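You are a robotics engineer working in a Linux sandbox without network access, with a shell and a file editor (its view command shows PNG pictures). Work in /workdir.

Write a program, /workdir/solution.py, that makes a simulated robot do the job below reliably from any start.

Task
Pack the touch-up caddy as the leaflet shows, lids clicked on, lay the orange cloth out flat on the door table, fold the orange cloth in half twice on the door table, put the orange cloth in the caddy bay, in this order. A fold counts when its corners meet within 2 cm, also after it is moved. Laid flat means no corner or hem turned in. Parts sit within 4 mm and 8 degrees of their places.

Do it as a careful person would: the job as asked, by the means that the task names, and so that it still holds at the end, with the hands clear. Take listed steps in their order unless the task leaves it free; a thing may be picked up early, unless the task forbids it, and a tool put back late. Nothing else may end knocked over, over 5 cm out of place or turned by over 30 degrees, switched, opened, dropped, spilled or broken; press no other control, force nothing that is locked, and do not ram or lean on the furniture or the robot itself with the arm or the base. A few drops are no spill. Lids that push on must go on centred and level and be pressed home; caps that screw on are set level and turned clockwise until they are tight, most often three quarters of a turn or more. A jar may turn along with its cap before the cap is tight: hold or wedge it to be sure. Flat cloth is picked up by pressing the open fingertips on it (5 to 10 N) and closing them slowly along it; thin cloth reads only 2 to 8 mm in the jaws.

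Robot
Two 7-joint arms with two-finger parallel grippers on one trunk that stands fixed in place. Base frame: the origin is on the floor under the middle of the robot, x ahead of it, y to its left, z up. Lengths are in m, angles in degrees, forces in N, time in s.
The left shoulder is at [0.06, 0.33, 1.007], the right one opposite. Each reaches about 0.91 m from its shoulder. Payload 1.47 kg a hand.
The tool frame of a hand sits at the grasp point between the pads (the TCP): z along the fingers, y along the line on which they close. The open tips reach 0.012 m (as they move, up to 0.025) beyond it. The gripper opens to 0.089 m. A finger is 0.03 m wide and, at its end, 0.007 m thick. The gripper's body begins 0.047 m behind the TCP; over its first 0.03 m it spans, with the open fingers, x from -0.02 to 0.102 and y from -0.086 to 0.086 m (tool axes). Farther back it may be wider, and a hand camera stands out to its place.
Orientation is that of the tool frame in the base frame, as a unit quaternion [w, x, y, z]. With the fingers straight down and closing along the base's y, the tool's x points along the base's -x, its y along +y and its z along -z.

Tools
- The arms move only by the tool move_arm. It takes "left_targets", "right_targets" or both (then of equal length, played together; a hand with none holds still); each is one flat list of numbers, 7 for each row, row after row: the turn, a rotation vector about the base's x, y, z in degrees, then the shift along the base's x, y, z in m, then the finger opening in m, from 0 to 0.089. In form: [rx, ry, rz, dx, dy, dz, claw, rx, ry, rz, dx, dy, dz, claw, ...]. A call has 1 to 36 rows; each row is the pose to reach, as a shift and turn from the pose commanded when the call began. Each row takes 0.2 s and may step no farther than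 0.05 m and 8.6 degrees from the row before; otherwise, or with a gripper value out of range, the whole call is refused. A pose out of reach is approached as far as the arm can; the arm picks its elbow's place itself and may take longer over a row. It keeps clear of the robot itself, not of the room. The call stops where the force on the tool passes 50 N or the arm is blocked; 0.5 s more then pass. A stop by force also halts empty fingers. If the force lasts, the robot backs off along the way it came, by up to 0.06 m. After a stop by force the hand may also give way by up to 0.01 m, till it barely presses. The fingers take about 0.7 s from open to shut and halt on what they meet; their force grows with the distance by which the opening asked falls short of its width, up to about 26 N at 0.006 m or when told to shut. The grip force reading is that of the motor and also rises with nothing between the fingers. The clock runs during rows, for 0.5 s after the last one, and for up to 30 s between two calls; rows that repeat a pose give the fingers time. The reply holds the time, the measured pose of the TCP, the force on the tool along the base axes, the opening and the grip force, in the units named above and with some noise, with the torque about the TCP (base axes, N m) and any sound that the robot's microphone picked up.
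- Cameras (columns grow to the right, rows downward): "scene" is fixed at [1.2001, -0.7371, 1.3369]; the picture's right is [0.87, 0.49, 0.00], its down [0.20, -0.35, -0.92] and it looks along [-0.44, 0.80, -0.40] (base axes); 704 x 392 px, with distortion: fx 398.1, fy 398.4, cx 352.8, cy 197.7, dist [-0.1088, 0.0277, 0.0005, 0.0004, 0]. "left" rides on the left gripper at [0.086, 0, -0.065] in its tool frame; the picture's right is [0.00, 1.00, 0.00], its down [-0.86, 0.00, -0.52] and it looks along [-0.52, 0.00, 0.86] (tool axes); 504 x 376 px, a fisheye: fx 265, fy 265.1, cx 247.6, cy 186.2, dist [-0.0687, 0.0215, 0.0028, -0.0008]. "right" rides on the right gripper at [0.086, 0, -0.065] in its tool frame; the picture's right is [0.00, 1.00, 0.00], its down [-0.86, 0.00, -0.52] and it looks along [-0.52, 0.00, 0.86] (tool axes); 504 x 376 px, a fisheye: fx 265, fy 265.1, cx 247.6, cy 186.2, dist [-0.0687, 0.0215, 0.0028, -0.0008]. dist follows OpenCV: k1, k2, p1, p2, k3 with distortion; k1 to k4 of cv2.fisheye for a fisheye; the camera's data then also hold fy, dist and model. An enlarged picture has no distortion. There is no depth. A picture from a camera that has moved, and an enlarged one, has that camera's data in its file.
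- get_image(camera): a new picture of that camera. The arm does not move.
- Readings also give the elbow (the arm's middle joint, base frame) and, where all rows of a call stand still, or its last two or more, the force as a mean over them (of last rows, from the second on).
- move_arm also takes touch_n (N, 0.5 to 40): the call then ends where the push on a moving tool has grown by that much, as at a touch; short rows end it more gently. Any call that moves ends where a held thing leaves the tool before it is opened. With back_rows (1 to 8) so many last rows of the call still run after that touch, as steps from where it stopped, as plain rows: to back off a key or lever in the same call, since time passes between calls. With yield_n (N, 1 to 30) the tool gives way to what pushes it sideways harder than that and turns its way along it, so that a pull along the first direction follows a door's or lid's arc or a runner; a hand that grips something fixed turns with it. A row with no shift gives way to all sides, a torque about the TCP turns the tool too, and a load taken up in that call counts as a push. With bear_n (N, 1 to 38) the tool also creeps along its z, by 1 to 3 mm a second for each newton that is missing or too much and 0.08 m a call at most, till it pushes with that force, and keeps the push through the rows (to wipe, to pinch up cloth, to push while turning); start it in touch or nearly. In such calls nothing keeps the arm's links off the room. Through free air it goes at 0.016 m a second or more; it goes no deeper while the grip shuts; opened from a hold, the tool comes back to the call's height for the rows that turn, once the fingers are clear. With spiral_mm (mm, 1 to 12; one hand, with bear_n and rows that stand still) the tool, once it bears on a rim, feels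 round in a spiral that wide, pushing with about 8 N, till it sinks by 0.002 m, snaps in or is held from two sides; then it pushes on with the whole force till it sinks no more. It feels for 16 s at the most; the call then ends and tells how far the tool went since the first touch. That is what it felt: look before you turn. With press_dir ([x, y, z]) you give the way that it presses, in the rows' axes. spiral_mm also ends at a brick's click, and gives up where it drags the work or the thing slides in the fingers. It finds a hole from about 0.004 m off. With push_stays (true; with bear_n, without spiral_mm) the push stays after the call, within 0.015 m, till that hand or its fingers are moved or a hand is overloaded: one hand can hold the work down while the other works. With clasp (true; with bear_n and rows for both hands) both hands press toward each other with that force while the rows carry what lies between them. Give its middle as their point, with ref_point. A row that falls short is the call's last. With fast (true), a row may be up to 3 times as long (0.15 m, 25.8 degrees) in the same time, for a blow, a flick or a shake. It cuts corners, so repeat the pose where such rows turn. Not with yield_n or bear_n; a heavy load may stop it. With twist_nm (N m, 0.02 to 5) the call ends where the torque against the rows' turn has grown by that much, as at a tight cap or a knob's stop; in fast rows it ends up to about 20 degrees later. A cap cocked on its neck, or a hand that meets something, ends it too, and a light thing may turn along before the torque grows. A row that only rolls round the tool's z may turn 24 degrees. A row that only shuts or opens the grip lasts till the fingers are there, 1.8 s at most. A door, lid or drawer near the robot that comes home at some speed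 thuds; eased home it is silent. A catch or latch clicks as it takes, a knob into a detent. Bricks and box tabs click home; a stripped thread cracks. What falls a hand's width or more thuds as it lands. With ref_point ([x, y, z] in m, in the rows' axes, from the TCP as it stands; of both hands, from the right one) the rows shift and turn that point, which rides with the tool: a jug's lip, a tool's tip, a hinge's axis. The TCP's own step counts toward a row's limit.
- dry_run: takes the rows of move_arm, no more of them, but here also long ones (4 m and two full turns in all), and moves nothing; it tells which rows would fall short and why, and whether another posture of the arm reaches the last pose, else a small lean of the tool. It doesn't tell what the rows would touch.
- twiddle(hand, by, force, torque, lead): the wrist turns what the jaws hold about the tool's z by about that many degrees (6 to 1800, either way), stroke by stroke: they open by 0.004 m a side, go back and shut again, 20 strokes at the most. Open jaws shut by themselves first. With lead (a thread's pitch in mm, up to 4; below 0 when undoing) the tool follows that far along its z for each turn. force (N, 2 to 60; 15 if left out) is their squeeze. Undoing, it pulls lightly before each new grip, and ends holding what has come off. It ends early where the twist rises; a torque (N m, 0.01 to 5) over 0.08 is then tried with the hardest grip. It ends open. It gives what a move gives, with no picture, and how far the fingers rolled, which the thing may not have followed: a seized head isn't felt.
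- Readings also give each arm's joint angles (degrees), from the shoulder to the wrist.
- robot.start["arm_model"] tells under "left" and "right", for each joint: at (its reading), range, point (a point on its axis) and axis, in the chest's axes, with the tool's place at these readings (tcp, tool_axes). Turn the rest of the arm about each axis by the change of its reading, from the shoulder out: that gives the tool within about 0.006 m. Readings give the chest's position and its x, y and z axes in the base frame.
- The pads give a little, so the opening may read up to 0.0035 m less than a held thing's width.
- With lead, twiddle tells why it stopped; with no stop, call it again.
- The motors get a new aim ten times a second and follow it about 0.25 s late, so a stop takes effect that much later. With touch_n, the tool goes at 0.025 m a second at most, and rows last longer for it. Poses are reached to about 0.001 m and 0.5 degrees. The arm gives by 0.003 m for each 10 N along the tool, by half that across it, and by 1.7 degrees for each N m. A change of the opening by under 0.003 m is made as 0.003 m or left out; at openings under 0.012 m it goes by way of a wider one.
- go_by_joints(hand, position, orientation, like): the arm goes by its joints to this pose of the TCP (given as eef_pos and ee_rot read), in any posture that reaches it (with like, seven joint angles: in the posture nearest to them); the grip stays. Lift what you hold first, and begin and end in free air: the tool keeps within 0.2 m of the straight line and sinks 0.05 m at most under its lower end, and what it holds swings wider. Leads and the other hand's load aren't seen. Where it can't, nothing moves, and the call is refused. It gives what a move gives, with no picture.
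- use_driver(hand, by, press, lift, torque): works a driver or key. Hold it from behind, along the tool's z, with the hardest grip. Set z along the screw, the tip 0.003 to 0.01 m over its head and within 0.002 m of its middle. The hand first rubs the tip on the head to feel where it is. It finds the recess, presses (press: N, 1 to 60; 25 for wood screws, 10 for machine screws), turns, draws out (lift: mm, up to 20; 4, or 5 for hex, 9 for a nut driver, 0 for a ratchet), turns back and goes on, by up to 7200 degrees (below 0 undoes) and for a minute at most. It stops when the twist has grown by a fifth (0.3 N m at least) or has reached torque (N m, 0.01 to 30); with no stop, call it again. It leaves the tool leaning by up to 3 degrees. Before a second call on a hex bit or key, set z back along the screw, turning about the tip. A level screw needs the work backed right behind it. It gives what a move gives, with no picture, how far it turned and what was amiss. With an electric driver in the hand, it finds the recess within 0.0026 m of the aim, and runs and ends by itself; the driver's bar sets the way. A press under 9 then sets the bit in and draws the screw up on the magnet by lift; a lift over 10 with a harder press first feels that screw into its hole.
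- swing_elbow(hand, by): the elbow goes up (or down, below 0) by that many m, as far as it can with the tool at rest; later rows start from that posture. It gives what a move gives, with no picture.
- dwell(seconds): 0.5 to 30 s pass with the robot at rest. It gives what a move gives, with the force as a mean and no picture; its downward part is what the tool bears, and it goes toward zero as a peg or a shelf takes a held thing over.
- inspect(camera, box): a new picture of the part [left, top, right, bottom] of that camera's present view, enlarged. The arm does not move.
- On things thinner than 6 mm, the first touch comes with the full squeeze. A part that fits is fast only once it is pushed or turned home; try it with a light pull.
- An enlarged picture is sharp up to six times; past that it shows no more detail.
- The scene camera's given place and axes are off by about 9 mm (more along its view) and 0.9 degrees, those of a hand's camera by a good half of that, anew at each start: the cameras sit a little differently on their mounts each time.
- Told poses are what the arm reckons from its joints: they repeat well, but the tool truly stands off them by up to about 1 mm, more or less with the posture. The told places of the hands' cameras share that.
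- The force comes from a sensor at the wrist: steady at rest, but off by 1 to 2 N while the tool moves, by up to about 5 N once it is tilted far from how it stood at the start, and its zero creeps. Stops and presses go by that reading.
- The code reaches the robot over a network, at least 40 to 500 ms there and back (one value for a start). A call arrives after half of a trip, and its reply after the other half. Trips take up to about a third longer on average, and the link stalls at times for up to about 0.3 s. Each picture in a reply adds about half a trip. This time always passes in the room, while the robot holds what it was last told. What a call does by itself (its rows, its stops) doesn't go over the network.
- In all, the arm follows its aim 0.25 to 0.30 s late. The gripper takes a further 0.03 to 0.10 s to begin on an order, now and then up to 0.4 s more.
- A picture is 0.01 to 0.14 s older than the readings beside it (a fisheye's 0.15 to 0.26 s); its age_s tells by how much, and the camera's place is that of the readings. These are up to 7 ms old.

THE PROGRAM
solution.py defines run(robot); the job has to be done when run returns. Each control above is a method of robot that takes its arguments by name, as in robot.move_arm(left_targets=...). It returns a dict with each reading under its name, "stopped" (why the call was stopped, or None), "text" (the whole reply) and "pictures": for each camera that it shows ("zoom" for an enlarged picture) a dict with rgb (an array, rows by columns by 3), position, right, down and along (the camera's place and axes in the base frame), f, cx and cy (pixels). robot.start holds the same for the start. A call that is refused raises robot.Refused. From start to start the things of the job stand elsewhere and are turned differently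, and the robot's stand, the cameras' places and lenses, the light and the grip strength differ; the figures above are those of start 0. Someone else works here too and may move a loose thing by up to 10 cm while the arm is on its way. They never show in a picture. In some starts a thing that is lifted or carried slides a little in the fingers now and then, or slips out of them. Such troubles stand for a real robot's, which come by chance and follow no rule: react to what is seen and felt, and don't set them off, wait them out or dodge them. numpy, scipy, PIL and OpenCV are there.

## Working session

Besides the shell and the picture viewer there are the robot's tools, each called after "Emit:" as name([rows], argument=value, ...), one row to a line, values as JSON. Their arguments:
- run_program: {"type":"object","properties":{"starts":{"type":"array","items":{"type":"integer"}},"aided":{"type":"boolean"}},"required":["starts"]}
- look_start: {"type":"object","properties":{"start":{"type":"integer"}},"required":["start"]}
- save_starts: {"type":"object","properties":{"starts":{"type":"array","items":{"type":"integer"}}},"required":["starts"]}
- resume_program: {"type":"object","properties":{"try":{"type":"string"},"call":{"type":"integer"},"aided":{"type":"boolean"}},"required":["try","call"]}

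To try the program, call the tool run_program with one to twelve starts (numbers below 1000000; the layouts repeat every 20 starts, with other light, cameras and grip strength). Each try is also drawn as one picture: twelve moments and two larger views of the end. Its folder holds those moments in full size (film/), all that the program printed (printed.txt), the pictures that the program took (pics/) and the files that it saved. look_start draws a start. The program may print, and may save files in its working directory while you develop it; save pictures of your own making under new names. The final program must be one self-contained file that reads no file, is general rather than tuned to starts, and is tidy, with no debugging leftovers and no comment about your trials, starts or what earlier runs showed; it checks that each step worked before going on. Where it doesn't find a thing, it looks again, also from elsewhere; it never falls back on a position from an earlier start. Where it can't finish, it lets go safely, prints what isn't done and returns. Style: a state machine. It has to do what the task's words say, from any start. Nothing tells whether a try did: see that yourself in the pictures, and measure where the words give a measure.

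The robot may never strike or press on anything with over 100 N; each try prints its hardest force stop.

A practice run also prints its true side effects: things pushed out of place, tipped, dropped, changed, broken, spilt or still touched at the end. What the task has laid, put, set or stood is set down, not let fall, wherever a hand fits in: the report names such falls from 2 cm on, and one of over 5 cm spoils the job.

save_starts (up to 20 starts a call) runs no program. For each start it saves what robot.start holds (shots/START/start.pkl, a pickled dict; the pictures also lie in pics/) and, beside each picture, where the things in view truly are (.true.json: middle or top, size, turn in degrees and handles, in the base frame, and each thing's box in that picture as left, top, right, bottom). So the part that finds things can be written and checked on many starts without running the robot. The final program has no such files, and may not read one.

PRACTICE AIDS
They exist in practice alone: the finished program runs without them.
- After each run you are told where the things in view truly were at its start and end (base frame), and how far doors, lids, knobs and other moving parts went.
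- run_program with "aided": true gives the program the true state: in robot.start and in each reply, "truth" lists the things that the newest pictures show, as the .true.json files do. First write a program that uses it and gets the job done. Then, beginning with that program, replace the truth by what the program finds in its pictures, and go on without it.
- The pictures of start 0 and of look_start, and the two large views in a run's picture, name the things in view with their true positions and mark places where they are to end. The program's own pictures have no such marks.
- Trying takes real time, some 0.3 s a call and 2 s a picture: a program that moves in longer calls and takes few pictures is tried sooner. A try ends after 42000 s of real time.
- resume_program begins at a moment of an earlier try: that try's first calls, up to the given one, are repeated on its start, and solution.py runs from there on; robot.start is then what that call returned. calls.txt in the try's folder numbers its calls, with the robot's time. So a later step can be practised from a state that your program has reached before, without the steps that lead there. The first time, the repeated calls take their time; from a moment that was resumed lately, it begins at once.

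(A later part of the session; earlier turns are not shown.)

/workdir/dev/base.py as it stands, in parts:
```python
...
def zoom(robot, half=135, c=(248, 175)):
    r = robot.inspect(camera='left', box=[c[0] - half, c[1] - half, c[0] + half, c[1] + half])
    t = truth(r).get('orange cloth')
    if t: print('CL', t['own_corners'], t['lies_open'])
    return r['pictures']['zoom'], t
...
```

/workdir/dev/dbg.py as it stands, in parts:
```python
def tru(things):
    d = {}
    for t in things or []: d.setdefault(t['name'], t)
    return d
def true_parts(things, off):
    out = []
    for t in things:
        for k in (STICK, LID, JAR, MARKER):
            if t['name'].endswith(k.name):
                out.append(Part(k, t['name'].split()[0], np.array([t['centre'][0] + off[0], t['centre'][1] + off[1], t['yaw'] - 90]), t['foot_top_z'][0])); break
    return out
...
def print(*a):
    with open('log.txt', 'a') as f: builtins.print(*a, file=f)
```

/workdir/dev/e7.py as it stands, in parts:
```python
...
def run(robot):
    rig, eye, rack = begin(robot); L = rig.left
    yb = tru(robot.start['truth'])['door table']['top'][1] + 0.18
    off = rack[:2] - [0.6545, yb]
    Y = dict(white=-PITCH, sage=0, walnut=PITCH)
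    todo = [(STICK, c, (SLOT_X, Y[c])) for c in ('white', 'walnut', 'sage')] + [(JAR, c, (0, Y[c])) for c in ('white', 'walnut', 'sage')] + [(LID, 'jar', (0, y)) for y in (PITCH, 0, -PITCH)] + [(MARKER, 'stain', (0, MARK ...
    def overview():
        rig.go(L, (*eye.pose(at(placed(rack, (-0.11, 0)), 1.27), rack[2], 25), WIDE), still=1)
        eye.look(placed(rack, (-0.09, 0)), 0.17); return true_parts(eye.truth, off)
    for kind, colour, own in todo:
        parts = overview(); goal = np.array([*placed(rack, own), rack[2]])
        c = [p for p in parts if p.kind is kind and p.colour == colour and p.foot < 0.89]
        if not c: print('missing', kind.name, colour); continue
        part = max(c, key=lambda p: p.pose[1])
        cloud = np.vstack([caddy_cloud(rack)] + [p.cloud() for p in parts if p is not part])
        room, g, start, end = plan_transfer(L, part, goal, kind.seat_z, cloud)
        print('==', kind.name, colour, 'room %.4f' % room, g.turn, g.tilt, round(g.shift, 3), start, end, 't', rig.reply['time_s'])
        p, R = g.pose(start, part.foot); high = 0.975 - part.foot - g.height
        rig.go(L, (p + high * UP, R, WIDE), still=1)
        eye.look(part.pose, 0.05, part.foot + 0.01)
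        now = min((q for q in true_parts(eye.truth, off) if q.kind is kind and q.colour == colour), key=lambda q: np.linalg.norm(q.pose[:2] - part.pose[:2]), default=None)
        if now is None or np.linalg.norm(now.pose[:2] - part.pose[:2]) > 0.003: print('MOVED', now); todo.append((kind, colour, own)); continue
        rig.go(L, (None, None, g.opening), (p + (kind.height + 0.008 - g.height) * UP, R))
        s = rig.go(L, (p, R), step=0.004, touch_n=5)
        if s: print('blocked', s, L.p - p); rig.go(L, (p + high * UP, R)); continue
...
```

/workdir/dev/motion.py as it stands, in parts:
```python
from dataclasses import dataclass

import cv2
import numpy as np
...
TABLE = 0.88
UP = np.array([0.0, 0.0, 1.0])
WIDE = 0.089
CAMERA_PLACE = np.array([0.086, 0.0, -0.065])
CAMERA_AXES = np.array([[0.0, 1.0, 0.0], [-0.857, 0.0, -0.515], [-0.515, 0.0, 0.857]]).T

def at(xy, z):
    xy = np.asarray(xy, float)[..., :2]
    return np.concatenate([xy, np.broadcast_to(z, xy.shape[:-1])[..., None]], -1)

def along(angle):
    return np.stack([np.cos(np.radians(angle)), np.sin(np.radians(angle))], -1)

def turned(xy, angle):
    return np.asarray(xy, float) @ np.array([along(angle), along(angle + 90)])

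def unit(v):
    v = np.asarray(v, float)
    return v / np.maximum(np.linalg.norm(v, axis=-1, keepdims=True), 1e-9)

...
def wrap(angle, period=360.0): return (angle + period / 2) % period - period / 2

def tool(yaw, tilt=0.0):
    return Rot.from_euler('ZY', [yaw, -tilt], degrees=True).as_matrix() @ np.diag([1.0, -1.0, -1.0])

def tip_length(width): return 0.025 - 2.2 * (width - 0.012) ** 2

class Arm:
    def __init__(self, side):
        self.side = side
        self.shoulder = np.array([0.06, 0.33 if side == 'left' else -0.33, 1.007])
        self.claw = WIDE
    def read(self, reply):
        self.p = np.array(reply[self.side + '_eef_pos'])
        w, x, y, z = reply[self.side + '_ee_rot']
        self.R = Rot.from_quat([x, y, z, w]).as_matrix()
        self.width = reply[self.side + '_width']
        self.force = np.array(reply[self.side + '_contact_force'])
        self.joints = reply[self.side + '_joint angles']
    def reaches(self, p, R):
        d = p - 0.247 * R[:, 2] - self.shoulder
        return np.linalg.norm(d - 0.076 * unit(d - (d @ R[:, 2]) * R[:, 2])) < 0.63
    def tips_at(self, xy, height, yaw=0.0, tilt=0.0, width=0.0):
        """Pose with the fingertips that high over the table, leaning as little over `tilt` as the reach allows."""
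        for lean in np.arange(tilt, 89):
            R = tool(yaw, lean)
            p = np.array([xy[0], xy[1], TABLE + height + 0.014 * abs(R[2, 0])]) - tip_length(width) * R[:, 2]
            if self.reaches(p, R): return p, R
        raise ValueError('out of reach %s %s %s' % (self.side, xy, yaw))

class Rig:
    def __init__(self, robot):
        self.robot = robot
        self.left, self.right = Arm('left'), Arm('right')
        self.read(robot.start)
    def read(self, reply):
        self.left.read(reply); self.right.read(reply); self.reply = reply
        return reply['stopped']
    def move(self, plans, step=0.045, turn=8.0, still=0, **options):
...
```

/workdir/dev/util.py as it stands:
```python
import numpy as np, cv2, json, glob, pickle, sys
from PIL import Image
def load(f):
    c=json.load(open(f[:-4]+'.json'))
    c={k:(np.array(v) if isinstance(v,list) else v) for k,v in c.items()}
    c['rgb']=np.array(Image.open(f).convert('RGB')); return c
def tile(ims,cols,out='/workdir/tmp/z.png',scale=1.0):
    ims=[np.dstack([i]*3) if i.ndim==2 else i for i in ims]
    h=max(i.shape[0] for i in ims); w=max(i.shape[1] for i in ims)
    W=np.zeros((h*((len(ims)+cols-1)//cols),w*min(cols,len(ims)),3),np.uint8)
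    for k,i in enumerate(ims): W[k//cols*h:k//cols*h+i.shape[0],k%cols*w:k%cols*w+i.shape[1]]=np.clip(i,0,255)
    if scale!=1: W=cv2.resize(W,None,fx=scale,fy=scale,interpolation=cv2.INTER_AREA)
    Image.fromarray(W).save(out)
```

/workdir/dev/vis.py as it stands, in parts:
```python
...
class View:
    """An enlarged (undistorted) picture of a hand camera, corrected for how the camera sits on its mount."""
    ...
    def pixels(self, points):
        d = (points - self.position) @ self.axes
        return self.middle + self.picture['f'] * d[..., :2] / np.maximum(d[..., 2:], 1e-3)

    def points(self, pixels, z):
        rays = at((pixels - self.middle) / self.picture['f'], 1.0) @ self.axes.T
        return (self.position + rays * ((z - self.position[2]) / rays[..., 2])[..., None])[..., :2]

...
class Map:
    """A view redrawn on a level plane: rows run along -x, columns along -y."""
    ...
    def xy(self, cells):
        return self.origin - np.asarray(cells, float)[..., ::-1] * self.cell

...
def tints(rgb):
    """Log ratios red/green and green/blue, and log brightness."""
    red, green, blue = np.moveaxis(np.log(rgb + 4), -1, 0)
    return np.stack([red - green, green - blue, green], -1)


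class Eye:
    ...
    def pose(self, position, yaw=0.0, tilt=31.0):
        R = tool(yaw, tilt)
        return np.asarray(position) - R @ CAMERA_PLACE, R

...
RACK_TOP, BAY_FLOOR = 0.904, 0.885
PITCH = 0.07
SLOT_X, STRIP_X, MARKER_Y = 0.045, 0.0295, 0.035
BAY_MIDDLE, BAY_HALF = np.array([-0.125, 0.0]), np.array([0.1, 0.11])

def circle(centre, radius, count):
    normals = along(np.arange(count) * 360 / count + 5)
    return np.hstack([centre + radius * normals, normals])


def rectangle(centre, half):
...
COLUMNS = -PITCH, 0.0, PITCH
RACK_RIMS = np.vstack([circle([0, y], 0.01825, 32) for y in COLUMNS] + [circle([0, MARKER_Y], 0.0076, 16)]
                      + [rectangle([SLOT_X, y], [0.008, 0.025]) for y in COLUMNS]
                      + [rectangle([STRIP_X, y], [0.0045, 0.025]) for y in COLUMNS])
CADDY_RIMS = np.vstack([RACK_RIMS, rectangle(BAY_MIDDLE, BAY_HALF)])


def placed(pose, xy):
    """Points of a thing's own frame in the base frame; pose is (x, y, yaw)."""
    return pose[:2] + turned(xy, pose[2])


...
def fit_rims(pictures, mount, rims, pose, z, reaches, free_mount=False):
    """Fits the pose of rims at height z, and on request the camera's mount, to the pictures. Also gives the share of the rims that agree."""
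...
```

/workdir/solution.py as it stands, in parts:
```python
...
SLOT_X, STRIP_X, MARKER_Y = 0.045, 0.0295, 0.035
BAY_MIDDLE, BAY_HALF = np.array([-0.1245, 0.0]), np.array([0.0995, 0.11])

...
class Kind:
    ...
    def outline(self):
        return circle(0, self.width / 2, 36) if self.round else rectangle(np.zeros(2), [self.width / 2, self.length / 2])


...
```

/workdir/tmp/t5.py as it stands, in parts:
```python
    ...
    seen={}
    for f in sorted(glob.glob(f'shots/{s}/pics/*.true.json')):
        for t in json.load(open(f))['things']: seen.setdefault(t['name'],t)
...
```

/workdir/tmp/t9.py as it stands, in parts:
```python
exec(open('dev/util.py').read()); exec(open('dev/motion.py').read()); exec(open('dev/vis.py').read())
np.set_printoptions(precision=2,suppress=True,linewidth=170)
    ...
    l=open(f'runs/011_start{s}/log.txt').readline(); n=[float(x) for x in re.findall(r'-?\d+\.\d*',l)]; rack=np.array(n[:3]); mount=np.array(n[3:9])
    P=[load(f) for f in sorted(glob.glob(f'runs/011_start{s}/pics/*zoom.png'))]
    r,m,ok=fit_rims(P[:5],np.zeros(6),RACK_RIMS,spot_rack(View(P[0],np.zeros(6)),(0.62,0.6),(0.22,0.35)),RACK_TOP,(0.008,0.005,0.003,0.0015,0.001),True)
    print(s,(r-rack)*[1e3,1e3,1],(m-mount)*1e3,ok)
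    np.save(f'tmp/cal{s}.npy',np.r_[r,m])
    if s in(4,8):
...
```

```bash
cd /workdir; python - <<'E'
s=open('dev/vis.py').read()
s=s.replace("CADDY_RIMS = np.vstack([RACK_RIMS, rectangle(BAY_MIDDLE, BAY_HALF)])\n","").replace("[-0.125, 0.0]), np.array([0.1, 0.11])","[-0.1245, 0.0]), np.array([0.0995, 0.11])")
open('dev/vis.py','w').write(s)
E
cat > dev/pack.py <<'E'


# ---------------------------------------------------------------- the parts

SHADES = {'white': (-0.16, -0.23, 0.4), 'sage': (-0.39, 0.04, 0.0), 'walnut': (0.19, 0.05, -0.58), 'black': (-0.14, -0.24, -0.95)}
PAINTS = 'white', 'sage', 'walnut'


@dataclass(frozen=True)
class Kind:
    name: str
    length: float
    width: float
    height: float
    grip: float      # height of the fingertips over the part's foot
    mouth: float     # z of the foot as it enters its seat
    entered: float   # z of the foot when it is surely in
    home: float      # z of the foot when it is home

    @property
    def round(self):
        return self.length == self.width

    def rims(self):
        return circle(0, self.width / 2, 36) if self.round else rectangle(np.zeros(2), [self.width / 2, self.length / 2])

    def depth(self, xy):
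        """How far points of the part's own frame lie inside its outline."""
        if self.round:
            return self.width / 2 - np.linalg.norm(xy, axis=-1)
        return (np.array([self.width, self.length]) / 2 - abs(xy)).min(-1)


STICK = Kind('stick', 0.048, 0.014, 0.014, 0.0045, RACK_TOP, 0.902, 0.898)
JAR = Kind('jar', 0.035, 0.035, 0.043, 0.0215, RACK_TOP, 0.896, BAY_FLOOR)
LID = Kind('lid', 0.037, 0.037, 0.012, 0.002, 0.928, 0.925, 0.920)
MARKER = Kind('marker', 0.015, 0.015, 0.072, 0.053, RACK_TOP, 0.896, BAY_FLOOR)
JAR_NECK = circle(0, 0.0163, 36)


@dataclass(eq=False)
class Part:
    kind: Kind
    colour: str
    pose: np.ndarray
    foot: float

    @property
    def top(self):
        return self.foot + self.kind.height

    def cloud(self):
        rim = self.kind.rims()[:, :2]
        if not self.kind.round:
            rim = np.vstack([rim, np.array([(a, b) for a in (-0.5, 0.5) for b in (-0.5, 0.5)]) * [self.kind.width, self.kind.length]])
        return np.vstack([at(placed(self.pose, rim), z) for z in np.arange(self.top, self.foot, -0.005)])


def own(pose, xy):
    return turned(np.asarray(xy)[..., :2] - pose[:2], -pose[2])


def ground(rack, xy):
    """Height of what a loose part stands on."""
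    x, y = own(rack, xy)
    if abs(y) > 0.116 or not -0.23 < x < 0.06:
        return TABLE
    return BAY_FLOOR if x < -0.025 else RACK_TOP


def wood_tint(view, rack):
    spots = np.array([[(x, y) for x in np.linspace(-0.22, 0.05, 40)] for y in np.linspace(-0.14, 0.14, 40)])
    colours = view.colours(at(placed(rack, spots), BAY_FLOOR)).reshape(-1, 3)
    return np.median(tints(colours[colours[:, 0] > 30]), 0)


def likeness(rgb, wood, colour):
    """From 0 to 1: how well pixels match a shade, given as its tint against the bare wood."""
    miss = (tints(rgb) - wood - SHADES[colour]) / (0.13 if colour == 'sage' else 0.09, 0.15, 0.45)
    return 1 / (1 + (miss ** 2).sum(-1) ** 2).astype(np.float32)


def spot_part(view, wood, kind, colour, centre, half, z, known=()):
    """Best match for the top of such a part, at height z within the patch and not on a known part: (score, pose)."""
    plan = Map(view, centre, np.add(half, 0.032), z)
    rgb = cv2.GaussianBlur(plan.rgb, (0, 0), 0.7)
    like = likeness(rgb, wood, colour)
    free = (abs(plan.grid - centre[:2]) < half).all(-1)
    for part in known:
        free &= part.kind.depth(own(part.pose, view.points(view.pixels(at(plan.grid, z)), part.top))) < -0.003
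    offsets = -plan.cell * np.moveaxis(np.indices((65, 65)) - 32, 0, -1)

    def mean(image, area):
        return cv2.filter2D(image, -1, area.astype(np.float32) / area.sum())

    best = -1.0, None
    for yaw in [0] if kind.round else range(-90, 90, 6):
        depth = kind.depth(turned(offsets, -yaw))
        if kind is JAR:
            white = likeness(rgb, wood, 'white')
            score = np.minimum(mean(like, depth > 0.01), mean(white, abs(depth - 0.0027) < 0.001)) - mean(white, abs(depth + 0.004) < 0.002)
        else:
            score = mean(like, depth > 0.001) - mean(like, abs(depth + 0.004) < 0.002)
        score = np.where(free, score, -1)
        if score.max() > best[0]:
            best = score.max(), np.array([*plan.grid.reshape(-1, 2)[score.argmax()], yaw])
    return best


def measure_part(view, mount, part):
    """Exact pose of a part from a view straight above it."""
    return fit_rims([view.picture], mount, JAR_NECK if part.kind is JAR else part.kind.rims(), part.pose, part.top, (0.003, 0.0015))[0]
E
cat > tmp/t10.py <<'E'
exec(open('dev/util.py').read()); exec(open('dev/motion.py').read()); exec(open('dev/vis.py').read()); exec(open('dev/pack.py').read())
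np.set_printoptions(precision=1,suppress=True,linewidth=190)
import time
for s,ks in ((3,(5,)),(4,(5,14,23,35)),(8,(5,35)),(16,(5,23))):
    c=np.load(f'tmp/cal{s}.npy'); rack,m=c[:3],c[3:]
    P=[load(f) for f in sorted(glob.glob(f'runs/011_start{s}/pics/*zoom.png'))]
    for k in ks:
        v=View(P[k],m); wood=wood_tint(v,rack); t=time.time()
        known=[Part(Kind('strip',.05,.009,0,0,0,0,0),'',np.r_[placed(rack,(STRIP_X,y)),rack[2]],RACK_TOP) for y in COLUMNS]; o=[]
        for kind,col in [(JAR,c) for c in PAINTS]+[(STICK,c) for c in PAINTS]+[(LID,'black')]*3+[(MARKER,'walnut')]:
            sc,p=spot_part(v,wood,kind,col,placed(rack,(-0.1,0)),np.array([.15,.17]),BAY_FLOOR+kind.height,known)
            sc2,_=spot_part(v,wood,kind,col,placed(rack,(-0.1,0)),np.array([.15,.17]),BAY_FLOOR+kind.height,known+[Part(kind,col,p,BAY_FLOOR)])
            if sc>0.45: known.append(Part(kind,col,p,BAY_FLOOR))
            o.append(f'{kind.name[:3]}{col[:2]} {sc:.2f}/{sc2:.2f} {(p[:2]-rack[:2]+[.655,0])*1e3} {p[2]:.0f}'.replace('.]',']').replace('. ',' '))
        print(s,k,round(time.time()-t,1),' | '.join(o))
E
python tmp/t10.py
```

```text
3 5 12.0 jarwh 0.91/0.29 [473   66.4] 0 | jarsa 0.87/0.04 [470  -67.6] 0 | jarwa 0.08/0.08 [467    3.4] 0 | stiwh 0.94/0.32 [590    0.4] 0 | stisa 0.95/0.32 [590   67.4] 0 | stiwa 0.81/0.36 [589  -67.6] 0 | lidbl 0.93/0.92 [530  -67.6] 0 | lidbl 0.92/0.92 [530    0.4] 0 | lidbl 0.92/0.21 [530   68.4] 0 | marwa 0.94/0.22 [500  -33.6] 0
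4 5 11.7 jarwh 0.90/0.30 [473  66] 0 | jarsa 0.90/0.04 [470 -68] 0 | jarwa 0.50/0.07 [469   0] 0 | stiwh 0.96/0.33 [589   0] 0 | stisa 0.87/0.30 [612 124] -90 | stiwa 0.91/0.37 [589 -68] 0 | lidbl 0.92/0.91 [530 -68] 0 | lidbl 0.91/0.87 [530   0] 0 | lidbl 0.87/0.01 [530  67] 0 | marwa 0.93/0.18 [500 -34] 0
4 14 10.0 jarwh 0.89/0.44 [473  66] 0 | jarsa 0.88/0.05 [469 -68] 0 | jarwa 0.45/0.06 [469   0] 0 | stiwh 0.93/0.36 [704 -73] 0 | stisa 0.96/0.34 [703   0] 0 | stiwa 0.89/0.37 [704  71] 0 | lidbl 0.92/0.91 [530 -68] 0 | lidbl 0.91/0.89 [529   0] 0 | lidbl 0.89/0.02 [530  67] 0 | marwa 0.95/0.40 [500 -34] 0
4 23 10.7 jarwh 0.69/0.33 [653 -70] 0 | jarsa 0.86/0.05 [654  -1] 0 | jarwa 0.09/0.08 [627  69] 0 | stiwh 0.94/0.34 [704 -73] 0 | stisa 0.97/0.34 [704   0] 0 | stiwa 0.93/0.38 [704  71] 0 | lidbl 0.92/0.92 [530 -68] 0 | lidbl 0.92/0.91 [530   0] 0 | lidbl 0.91/0.02 [530  67] 0 | marwa 0.96/0.22 [501 -34] 0
4 35 9.7 jarwh 0.36/0.24 [690 -57] 0 | jarsa 0.01/0.00 [668  16] 0 | jarwa 0.05/0.02 [630 -47] 0 | stiwh 0.46/0.29 [704 -71] -12 | stisa 0.69/0.31 [704   3] 0 | stiwa 0.73/0.33 [704  75] 0 | lidbl 0.97/0.96 [667  79] 0 | lidbl 0.96/0.93 [668   2] 0 | lidbl 0.93/0.07 [669 -76] 0 | marwa 0.60/0.20 [694  34] 0
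8 5 11.1 jarwh 0.91/0.30 [473   66.1] 0 | jarsa 0.92/0.03 [470  -67.9] 0 | jarwa 0.37/0.05 [468    1.1] 0 | stiwh 0.96/0.33 [590    0.1] 0 | stisa 0.96/0.33 [602   68.1] -60 | stiwa 0.91/0.34 [589  -67.9] 0 | lidbl 0.90/0.88 [530  -67.9] 0 | lidbl 0.88/0.86 [530    0.1] 0 | lidbl 0.86/0.22 [530   67.1] 0 | marwa 0.92/0.32 [501  -32.9] 0
8 35 10.0 jarwh 0.35/0.25 [687  -58.9] 0 | jarsa 0.01/0.01 [685   25.1] 0 | jarwa 0.04/0.02 [627  -49.9] 0 | stiwh 0.70/0.31 [704  -71.9] 0 | stisa 0.86/0.33 [704    1.1] 0 | stiwa 0.88/0.36 [704   72.1] 0 | lidbl 0.96/0.95 [668   77.1] 0 | lidbl 0.95/0.93 [669    0.1] 0 | lidbl 0.93/0.08 [669  -76.9] 0 | marwa 0.74/0.17 [655   35.1] 0
16 5 10.9 jarwh 0.91/0.28 [471   67.1] 0 | jarsa 0.86/0.03 [470  -67.9] 0 | jarwa 0.17/0.08 [473    3.1] 0 | stiwh 0.94/0.32 [590    0.1] 0 | stisa 0.95/0.31 [615  131.1] 72 | stiwa 0.89/0.36 [589  -67.9] 0 | lidbl 0.93/0.93 [530  -67.9] 0 | lidbl 0.93/0.90 [530    0.1] 0 | lidbl 0.90/0.38 [530   67.1] 0 | marwa 0.93/0.16 [500  -33.9] 0
16 23 12.7 jarwh 0.69/0.35 [655  -69.9] 0 | jarsa 0.79/0.07 [655    0.1] 0 | jarwa 0.10/0.07 [657   71.1] 0 | stiwh 0.93/0.33 [705  -70.9] 0 | stisa 0.98/0.34 [704    1.1] 0 | stiwa 0.92/0.37 [700   78.1] 6 | lidbl 0.93/0.93 [530   -2.9] 0 | lidbl 0.93/0.92 [528   65.1] 0 | lidbl 0.92/0.32 [531  -69.9] 0 | marwa 0.94/0.19 [501  -36.9] 0
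```

```bash
cd /workdir; python - <<'E'
s=open('dev/pack.py').read()
s=s[:s.index('def spot_part')]
s+='''def spot_part(view, wood, kind, colour, centre, half, z, known=()):
    """Pose of the best match for the top of such a part, at height z within the patch and not on a known part, or None."""
    plan = Map(view, centre, np.add(half, 0.032), z, 0.002)
    like = likeness(plan.rgb, wood, colour)
    if kind is JAR:
        white = likeness(plan.rgb, wood, 'white')
        like = (like >= np.max([likeness(plan.rgb, wood, paint) for paint in PAINTS], 0)).astype(np.float32)
    free = (abs(plan.grid - centre[:2]) < half).all(-1)
    pixels = view.pixels(at(plan.grid, z))
    for part in known:
        free &= part.kind.depth(own(part.pose, view.points(pixels, part.top))) < -0.003
    offsets = -plan.cell * np.moveaxis(np.indices((33, 33)) - 16, 0, -1)

    def mean(image, area):
        return cv2.filter2D(image, -1, area.astype(np.float32) / area.sum())

    best = 0.52, None
    for yaw in [0] if kind.round else range(-90, 90, 6):
        depth = kind.depth(turned(offsets, -yaw))
        around = abs(depth + 0.004) < 0.002
        if kind is JAR:
            score = np.minimum(mean(like, depth > 0.01), mean(white, abs(depth - 0.0027) < 0.001)) - 0.7 * mean(white, around)
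        else:
            score = mean(like, depth > 0.001) - mean(like, around)
        score = np.where(free, score, 0)
        if score.max() > best[0]:
            best = score.max(), np.array([*plan.grid.reshape(-1, 2)[score.argmax()], yaw])
    spot_part.score = best[0]
    return best[1]


def measure_part(view, mount, part):
    """Exact pose of a part from a view straight above it."""
    return fit_rims([view.picture], mount, JAR_NECK if part.kind is JAR else part.kind.rims(), part.pose, part.top, (0.003, 0.0015))[0]


def read_strips(view, wood, rack):
    """The paint that the colour strip of each column asks for."""
    spots = np.array([[(STRIP_X, y + d) for d in np.linspace(-0.015, 0.015, 9)] for y in COLUMNS])
    colours = view.colours(at(placed(rack, spots), RACK_TOP))
    return max(permutations(PAINTS), key=lambda paints: sum(likeness(c, wood, paint).mean() for c, paint in zip(colours, paints)))


# ---------------------------------------------------------------- how to take a part

@dataclass
class Transfer:
    part: Part
    turn: float       # of the tool against the part
    tilt: float
    shift: float      # of the fingers along the tool's x
    span: float       # of the part between the fingers
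    take_yaw: float = 0.0   # of the tool
    leave_yaw: float = 0.0
    room: float = -1.0
    merit: float = -np.inf

    @property
    def opening(self):
        return self.span + (0.014 if self.part.kind.round else 0.007)

    def hand(self, xy, foot, yaw):
        R = tool(yaw, self.tilt)
        tips = at(xy[:2] + self.shift * along(yaw), foot + self.part.kind.grip + HALF_FINGER * R[2, 0])
        return tips - tip_length(self.span) * R[:, 2], R


def caddy_cloud(rack):
    walls = [BAY_MIDDLE + (BAY_HALF + grown) * np.array(side) for grown in (0, 0.006)
             for s in np.linspace(-1, 1, 60) for side in ((s, -1), (s, 1), (-1, s), (1, s))]
    walls += [(x, y) for x in np.arange(-0.025, 0.061, 0.003) for y in (-0.116, 0.116)]
    walls += [(0.06, y) for y in np.arange(-0.116, 0.116, 0.003)]
    return np.vstack([at(placed(rack, walls), z) for z in (RACK_TOP, RACK_TOP - 0.008)])


def clearance(p, R, opening, cloud):
    """Least distance from the hand to the points; below zero where it would hit them."""
    x, y, z = ((cloud - p) @ R).T
    behind = tip_length(opening) - z
    fingers = np.max([abs(x) - 0.015, abs(y) - opening / 2 - 0.0075 - 0.5 * np.clip(behind, 0, 0.055), -behind], 0)
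    body = np.max([abs(x - 0.04) - 0.065, abs(y) - 0.086, z + 0.047], 0)
    wrist = np.max([abs(x) - 0.05, abs(y) - 0.086, z + 0.075], 0)
    return min(fingers.min(), body.min(), wrist.min())


def near(cloud, xy, radius):
    return np.vstack([cloud[np.linalg.norm(cloud[:, :2] - xy[:2], axis=1) < radius], np.zeros(3)])


def plan_transfer(arm, part, goal, cloud):
    """The grasp that has room around the fingers and lets the arm reach both the part and its goal (x, y, yaw)."""
    kind, cloud = part.kind, near(cloud, part.pose, 0.11)
    best = Transfer(part, 0, 0, 0, 0)

    def yaws(way, pose, foot):
        options = np.arange(-75.0, 106, 15) if kind.round else [wrap(pose[2] + way.turn, 180) + k for k in (0, 180)]
        return [yaw for yaw in options if -75 <= yaw <= 115 and arm.reaches(*way.hand(pose, foot, yaw))]

    for turn, span in [(0, kind.length)] if kind.round else [(0, kind.length), (90, kind.width)]:
        for tilt, shift in product(range(0, 34, 3), [0.0] if kind.round else np.arange(-0.012, 0.0181, 0.003)):
            way = Transfer(part, turn, tilt, shift, span)
            cost = 0.06 * abs(shift - (0 if kind.round else 0.0003 * tilt)) + 3e-5 * tilt
            enough = 0.006 if kind.round else 0.002
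            leave_yaws = yaws(way, goal, kind.home) if enough - cost > best.merit else []
            for yaw in yaws(way, part.pose, part.foot) if leave_yaws else []:
                room = clearance(*way.hand(part.pose, part.foot, yaw), way.opening, cloud)
                merit = min(room, enough) - cost - 5e-6 * abs(yaw - 10)
                if merit > best.merit:
                    best = Transfer(part, turn, tilt, shift, span, yaw, min(leave_yaws, key=lambda y: abs(y - 10)), room, merit)
    return best


def plan_nudge(arm, part, goal, cloud):
    """How to slide a hemmed-in part under the shut fingertips to where it can be taken: (hand pose, shift), or None."""
    cloud = near(cloud, part.pose, 0.15)
    presses = []
    for yaw, offset in product(range(-45, 91, 15), product((-0.005, 0, 0.005), repeat=2)):
        lean = arm.lean(part.pose, part.top - TABLE, yaw)
        if lean < 36:
            spot = part.pose[:2] + offset + min(0.0015 * lean, HALF_FINGER - 0.002) * along(yaw)
            pose = arm.tips_at(spot, part.top - TABLE, yaw, lean)
            presses.append((min(clearance(*pose, 0, cloud), 0.002) - 0.1 * np.linalg.norm(offset) - 3e-5 * lean, pose))
    pose = max(presses, key=lambda press: press[0])[1] if presses else None
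    low = cloud[cloud[:, 2] > part.foot]
    for distance in (0.015, 0.03) if presses else ():
        choices = []
        for shift in distance * along(np.arange(0, 360, 30)):
            depths = [part.kind.depth(own(part.pose, low[:, :2] - s * shift)).max(initial=-1) for s in (0, 0.5, 1)]
            if max(depths[1:]) < min(depths[0], -0.004) + 0.001 and arm.reaches(pose[0] + at(shift, 0), pose[1]):
                way = plan_transfer(arm, Part(part.kind, part.colour, part.pose + at(shift, 0), part.foot), goal, cloud)
                choices.append((way.merit - 0.1 * depths[2], way.room, shift))
        if choices and max(choices, key=lambda choice: choice[0])[1] > 0.002:
            return pose, at(max(choices, key=lambda choice: choice[0])[2], 0)
    return None
'''
open('dev/pack.py','w').write(s)
s=open('dev/motion.py').read()
s=s.replace("from dataclasses import dataclass\n","from dataclasses import dataclass\nfrom itertools import combinations, permutations, product\n").replace("WIDE = 0.089\n","WIDE = 0.089\nHALF_FINGER = 0.014\n")
a=s.index("    def tips_at"); b=s.index("class Rig")
s=s[:a]+'''    @staticmethod
    def tip_pose(xy, height, yaw, tilt, width):
        R = tool(yaw, tilt)
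        return at(xy, TABLE + height + HALF_FINGER * abs(R[2, 0])) - tip_length(width) * R[:, 2], R
    def lean(self, xy, height, yaw, least=0.0):
        """The least tilt with which the fingertips reach that spot, that high over the table; 90 if there is none."""
        return next((tilt for tilt in np.arange(least, 80, 2.0) if self.reaches(*self.tip_pose(xy, height, yaw, tilt, 0.03))), 90.0)
    def tips_at(self, xy, height, yaw=0.0, tilt=0.0, width=0.0):
        """Pose with the fingertips that high over the table, leaning as little over `tilt` as the reach allows."""
        lean = self.lean(xy, height, yaw, tilt)
        if lean == 90:
            raise Trouble(f'the {self.side} arm does not reach {np.round(xy[:2], 2)}')
        return self.tip_pose(xy, height, yaw, lean, width)

'''+s[b:]
s=s.replace("class Arm:","class Trouble(Exception):\n    pass\n\nclass Arm:")
s=s.replace('''    def reaches(self, p, R):
        d = p - 0.247 * R[:, 2] - self.shoulder
        return np.linalg.norm(d - 0.076 * unit(d - (d @ R[:, 2]) * R[:, 2])) < 0.63
''','''    def reaches(self, p, R):
        d = p - 0.247 * R[:, 2] - self.shoulder
        ahead = d @ R[:, 2]
        return np.hypot(ahead, np.sqrt(d @ d - ahead ** 2) - 0.076) < 0.63
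''')
open('dev/motion.py','w').write(s)
E
cat > tmp/t10.py <<'E'
exec(open('dev/util.py').read()); exec(open('dev/motion.py').read()); exec(open('dev/vis.py').read()); exec(open('dev/pack.py').read())
np.set_printoptions(precision=1,suppress=True,linewidth=190)
import time
for s,ks in ((3,(5,)),(4,(5,23)),(8,(5,)),(16,(5,23))):
    c=np.load(f'tmp/cal{s}.npy'); rack,m=c[:3],c[3:]
    P=[load(f) for f in sorted(glob.glob(f'runs/011_start{s}/pics/*zoom.png'))]
    for k in ks:
        v=View(P[k],m); wood=wood_tint(v,rack); t=time.time()
        known=[Part(Kind('strip',.05,.009,0,0,0,0,0),'',np.r_[placed(rack,(STRIP_X,y)),rack[2]],RACK_TOP) for y in COLUMNS]; o=[]
        for kind,col in [(JAR,c) for c in PAINTS]+[(STICK,c) for c in PAINTS]+[(LID,'black')]*3+[(MARKER,'walnut')]:
            p=spot_part(v,wood,kind,col,placed(rack,(-0.1,0)),np.array([.15,.17]),BAY_FLOOR+kind.height,known)
            if p is not None: known.append(Part(kind,col,p,BAY_FLOOR))
            o.append(f'{kind.name[:3]}{col[:2]} {spot_part.score:.2f}')
        print(s,k,round(time.time()-t,1),' '.join(o),read_strips(v,wood,rack))
    if s in (4,8):
      for k,(kind,col) in zip(range(6,35,3),[(STICK,c) for c in('white','walnut','sage')]+[(JAR,c) for c in('white','walnut','sage')]+[(LID,'black')]*3+[(MARKER,'walnut')]):
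        v=View(P[k],m); c=v.points(np.array([252.,252]),.895); foot=ground(rack,c); p=spot_part(v,wood,kind,col,c,0.02,foot+kind.height); q=measure_part(v,m,Part(kind,col,p,foot))
        print('   ',kind.name,col,round(spot_part.score,2),(q[:2]-rack[:2]+[.655,0])*1e3,round(q[2],1))
E
python tmp/t10.py
cat > tmp/t7.py <<'E'
exec(open('dev/motion.py').read()); exec(open('dev/vis.py').read()); exec(open('dev/pack.py').read()); exec(open('dev/dbg.py').read()); print=builtins.print
import json,glob,time
np.set_printoptions(precision=3,suppress=True)
for s in (1,2,3,4,5,6,8,10,11,12,14,16,17):
    seen={}
    for f in sorted(glob.glob(f'shots/{s}/pics/*.true.json')):
        for t in json.load(open(f))['things']: seen[t['name'],str(t.get('centre'))]=t
    th=list(seen.values()); yb=tru(th)['door table']['top'][1]+.18; rack=np.array([.655,yb,0]); parts=true_parts(th,(0,0)); L=Arm('left')
    Y = dict(white=-PITCH, sage=0, walnut=PITCH)
    for part in parts:
        if s!=3 and (part.kind is not STICK or part.colour!='sage'): continue
        k=part.kind; o=(SLOT_X,Y[part.colour]) if k is STICK else (0,Y[part.colour]) if k is JAR else (0,.035) if k is MARKER else (0,(part.pose[1]-yb)*70/68)
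        order=[STICK,JAR,LID,MARKER]
        cloud=np.vstack([caddy_cloud(rack)]+[p.cloud() for p in parts if p is not part and order.index(p.kind)>=order.index(k) and not(p.kind is STICK and part.colour=='sage')]); t=time.time()
        goal=np.array([*placed(rack,o),0]); g=plan_transfer(L,part,goal,cloud)
        print(s,k.name,part.colour,'room %.4f'%g.room,g.turn,g.tilt,round(g.shift,3),g.take_yaw,g.leave_yaw,round(time.time()-t,2))
        if g.room<0.0005:
            n=plan_nudge(L,part,goal,cloud); print('    nudge',n and (n[0][0],n[1],round(clearance(*n[0],0,cloud),4)),round(time.time()-t,2))
E
python tmp/t7.py
```

```text
3 5 1.3 jarwh 0.89 jarsa 0.84 jarwa 0.82 stiwh 0.94 stisa 0.92 stiwa 0.76 lidbl 0.93 lidbl 0.92 lidbl 0.92 marwa 0.91 ('white', 'sage', 'walnut')
4 5 1.0 jarwh 0.91 jarsa 0.83 jarwa 0.83 stiwh 0.96 stisa 0.87 stiwa 0.91 lidbl 0.93 lidbl 0.92 lidbl 0.88 marwa 0.91 ('white', 'sage', 'walnut')
4 23 0.8 jarwh 0.72 jarsa 0.77 jarwa 0.79 stiwh 0.89 stisa 0.92 stiwa 0.88 lidbl 0.92 lidbl 0.92 lidbl 0.91 marwa 0.94 ('white', 'sage', 'walnut')
    stick white 0.93 [589.5   0.3] -0.0
    stick walnut 0.86 [589.6 -67.9] -0.0
    stick sage 0.96 [613.7 125.2] -91.6
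    jar white 0.82 [472.7  68.1] -6.1
    jar walnut 0.82 [470.8  -0.2] -0.0
    jar sage 0.83 [471.  -67.5] -0.1
    lid black 0.97 [529.7  68.2] 12.7
    lid black 0.96 [532.3   1. ] -3.3
    lid black 0.65 [533.2 -66.9] 0.0
    marker walnut 0.76 [504.1 -33.1] 0.0
8 5 1.0 jarwh 0.93 jarsa 0.87 jarwa 0.87 stiwh 0.96 stisa 0.95 stiwa 0.90 lidbl 0.90 lidbl 0.88 lidbl 0.85 marwa 0.92 ('white', 'sage', 'walnut')
    stick white 0.92 [589.1  -0.4] -0.1
    stick walnut 0.81 [589.8 -68. ] -0.0
    stick sage 0.93 [601.8  68.8] -62.8
    jar white 0.86 [471.1  68.1] 5.5
    jar walnut 0.84 [471.3  -0.1] -0.1
    jar sage 0.84 [470.8 -67.9] 0.0
    lid black 0.88 [530.1  68.9] 9.1
    lid black 0.95 [531.2   1.1] 12.2
1 stick sage room 0.0031 0 9 -0.009 -2.0 0.0 0.02
2 stick sage room -0.0036 90 18 0.012 -20.0 90.0 0.06
    nudge (array([0.603, 0.72 , 0.924]), array([-0.008, -0.013,  0.   ]), np.float64(0.0037)) 0.22
3 jar white room 0.0064 0 0 0.0 15.0 15.0 0.0
3 stick white room 0.0051 0 6 0.003 0.0 0.0 0.0
3 jar sage room 0.0063 0 3 0.0 15.0 15.0 0.01
3 stick sage room 0.0117 90 24 0.006 90.0 90.0 0.05
3 jar walnut room 0.0076 0 12 0.0 0.0 15.0 0.01
3 stick walnut room 0.0104 90 33 -0.006 90.0 90.0 0.02
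3 marker stain room 0.0432 0 9 0.0 15.0 15.0 0.0
3 lid jar room 0.0073 0 0 0.0 -60.0 15.0 0.01
3 lid jar room 0.0068 0 3 0.0 30.0 15.0 0.01
3 lid jar room 0.0097 0 12 0.0 60.0 15.0 0.01
4 stick sage room 0.0025 0 18 0.015 88.0 0.0 0.03
5 stick sage room -0.0004 0 33 0.018 95.0 0.0 0.03
    nudge (array([0.648, 0.807, 0.922]), array([-0.007,  0.013,  0.   ]), np.float64(0.0037)) 0.14
6 stick sage room 0.0086 90 24 0.006 16.0 90.0 0.03
8 stick sage room 0.0025 90 24 0.006 28.0 90.0 0.02
10 stick sage room -0.0034 0 30 0.006 -12.0 0.0 0.04Traceback (most recent call last):
  File "/workdir/tmp/t10.py", line 17, in <module>
    v=View(P[k],m); c=v.points(np.array([252.,252]),.895); foot=ground(rack,c); p=spot_part(v,wood,kind,col,c,0.02,foot+kind.height); q=measure_part(v,m,Part(kind,col,p,foot))
                                                                                                                                        ~~~~~~~~~~~~^^^^^^^^^^^^^^^^^^^^^^^^^^^
  File "<string>", line 116, in measure_part
  File "<string>", line 152, in fit_rims
IndexError: too many indices for array: array is 0-dimensional, but 1 were indexed
Traceback (most recent call last):
  File "/workdir/tmp/t7.py", line 18, in <module>
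    n=plan_nudge(L,part,goal,cloud); print('    nudge',n and (n[0][0],n[1],round(clearance(*n[0],0,cloud),4)),round(time.time()-t,2))
  File "<string>", line 203, in plan_nudge
  File "<string>", line 70, in tips_at
Trouble: the left arm does not reach [0.62 0.75]
```

```bash
cd /workdir; python - <<'E'
s=open('dev/pack.py').read()
s=s.replace("""SHADES = {'white': (-0.16, -0.23, 0.4), 'sage': (-0.39, 0.04, 0.0), 'walnut': (0.19, 0.05, -0.58), 'black': (-0.14, -0.24, -0.95)}""",
"""# The least and the greatest tints of each shade, against those of the bare wood.
SHADES = {'white': ((-0.22, -0.3, 0.15), (-0.14, -0.21, 0.9)), 'sage': ((-0.46, 0.0, -0.3), (-0.33, 0.08, 0.25)),
          'walnut': ((0.15, -0.03, -0.9), (0.28, 0.18, -0.35)), 'black': ((-0.22, -0.32, -1.8), (-0.11, -0.19, -0.35))}""")
s=s.replace("""    miss = (tints(rgb) - wood - SHADES[colour]) / (0.13 if colour == 'sage' else 0.09, 0.15, 0.45)
""","""    tint = tints(rgb) - wood
    miss = (tint - np.clip(tint, *SHADES[colour])) / (0.07, 0.1, 0.25)
""").replace("how well pixels match a shade, given as its tint against the bare wood.","how well pixels match a shade.")
s=s.replace("near(cloud, part.pose, 0.11)","near(cloud, part.pose, 0.16)").replace("range(0, 34, 3)","range(0, 40, 3)")
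s=s.replace("""        lean = arm.lean(part.pose, part.top - TABLE, yaw)
        if lean < 36:
            spot = part.pose[:2] + offset + min(0.0015 * lean, HALF_FINGER - 0.002) * along(yaw)
            pose = arm.tips_at(spot, part.top - TABLE, yaw, lean)
""","""        lean = arm.lean(part.pose[:2] + 0.02 * along(yaw), part.top - TABLE, yaw)
        if lean < 36:
            spot = part.pose[:2] + offset + min(0.0015 * lean, HALF_FINGER - 0.002) * along(yaw)
            pose = arm.tip_pose(spot, part.top - TABLE, yaw, lean, 0)
""").replace("cloud = near(cloud, part.pose, 0.15)","cloud = near(cloud, part.pose, 0.19)")
open('dev/pack.py','w').write(s)
E
python tmp/t10.py | cut -c1-160; python tmp/t7.py | grep -v 'jar\|lid'
```

```text
3 5 1.0 jarwh 0.95 jarsa 0.90 jarwa 0.85 stiwh 0.99 stisa 0.98 stiwa 0.85 lidbl 0.96 lidbl 0.95 lidbl 0.94 marwa 0.96 ('white', 'sage', 'walnut')
4 5 0.9 jarwh 0.94 jarsa 0.90 jarwa 0.86 stiwh 0.99 stisa 0.91 stiwa 0.89 lidbl 0.96 lidbl 0.95 lidbl 0.94 marwa 0.97 ('white', 'sage', 'walnut')
4 23 0.9 jarwh 0.78 jarsa 0.81 jarwa 0.82 stiwh 0.92 stisa 0.95 stiwa 0.90 lidbl 0.95 lidbl 0.94 lidbl 0.94 marwa 0.98 ('white', 'sage', 'walnut')
    stick white 0.98 [589.5   0.3] -0.0
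    stick walnut 0.89 [589.7 -68. ] 0.0
    stick sage 0.99 [613.7 125.2] -91.6
    jar white 0.86 [472.7  68.1] -6.1
    jar walnut 0.83 [470.8  -0.2] -0.0
    jar sage 0.86 [471.  -67.5] -0.0
    lid black 0.98 [529.7  68.2] 12.7
    lid black 0.98 [532.3   1. ] -3.3
    lid black 0.98 [533.2 -66.9] 0.0
    marker walnut 0.78 [504.  -33.1] 0.0
8 5 1.0 jarwh 0.95 jarsa 0.93 jarwa 0.90 stiwh 0.99 stisa 0.99 stiwa 0.89 lidbl 0.95 lidbl 0.94 lidbl 0.93 marwa 0.97 ('white', 'sage', 'walnut')
    stick white 0.94 [589.1  -0.4] -0.1
    stick walnut 0.91 [590. -68.] -0.1
    stick sage 1.0 [601.8  68.8] -62.8
    jar white 0.88 [471.1  68.1] 5.5
    jar walnut 0.86 [471.3  -0.1] -0.1
    jar sage 0.9 [470.8 -67.9] 0.0
    lid black 0.98 [530.1  68.9] 9.1
    lid black 0.98 [531.2   1.1] 12.2
    lid black 0.97 [531.5 -67.5] -0.0
    marker walnut 0.81 [506.2 -32.2] 4.3
16 5 1.1 jarwh 0.94 jarsa 0.86 jarwa 0.83 stiwh 0.99 stisa 0.96 stiwa 0.88 lidbl 0.95 lidbl 0.94 lidbl 0.93 marwa 0.95 ('white', 'sage', 'walnut')
16 23 1.3 jarwh 0.82 jarsa 0.86 jarwa 0.76 stiwh 0.98 stisa 0.99 stiwa 0.90 lidbl 0.96 lidbl 0.95 lidbl 0.94 marwa 0.98 ('white', 'sage', 'walnut')
1 stick sage room 0.0031 0 9 -0.009 -2.0 0.0 0.02
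2 stick sage room -0.0036 90 18 0.012 -20.0 90.0 0.06
    nudge (array([0.603, 0.72 , 0.924]), array([-0.008, -0.013,  0.   ]), np.float64(0.0037)) 0.39
3 stick white room 0.0051 0 6 0.003 0.0 0.0 0.0
3 stick sage room 0.0117 90 24 0.006 90.0 90.0 0.04
3 stick walnut room 0.0089 90 39 0.012 90.0 90.0 0.03
3 marker stain room 0.0432 0 9 0.0 15.0 15.0 0.0
4 stick sage room 0.0025 0 18 0.015 88.0 0.0 0.04
5 stick sage room -0.0004 0 33 0.018 95.0 0.0 0.03
    nudge (array([0.648, 0.807, 0.922]), array([-0.007,  0.013,  0.   ]), np.float64(0.0034)) 0.16
6 stick sage room 0.0086 90 24 0.006 16.0 90.0 0.05
8 stick sage room 0.0025 90 24 0.006 28.0 90.0 0.02
10 stick sage room -0.0034 0 30 0.006 -12.0 0.0 0.05
    nudge (array([0.614, 0.76 , 0.925]), array([-0.013, -0.008,  0.   ]), np.float64(0.0058)) 0.21
11 stick sage room 0.0020 90 18 -0.012 -29.0 90.0 0.08
12 stick sage room 0.0019 0 12 0.015 81.0 0.0 0.04
14 stick sage room 0.0095 90 24 0.006 90.0 90.0 0.03
16 stick sage room 0.0002 0 15 0.018 68.0 0.0 0.06
    nudge (array([0.621, 0.815, 0.922]), array([-0.007,  0.013,  0.   ]), np.float64(0.004)) 0.15
17 stick sage room 0.0029 0 24 0.009 82.0 0.0 0.06
```

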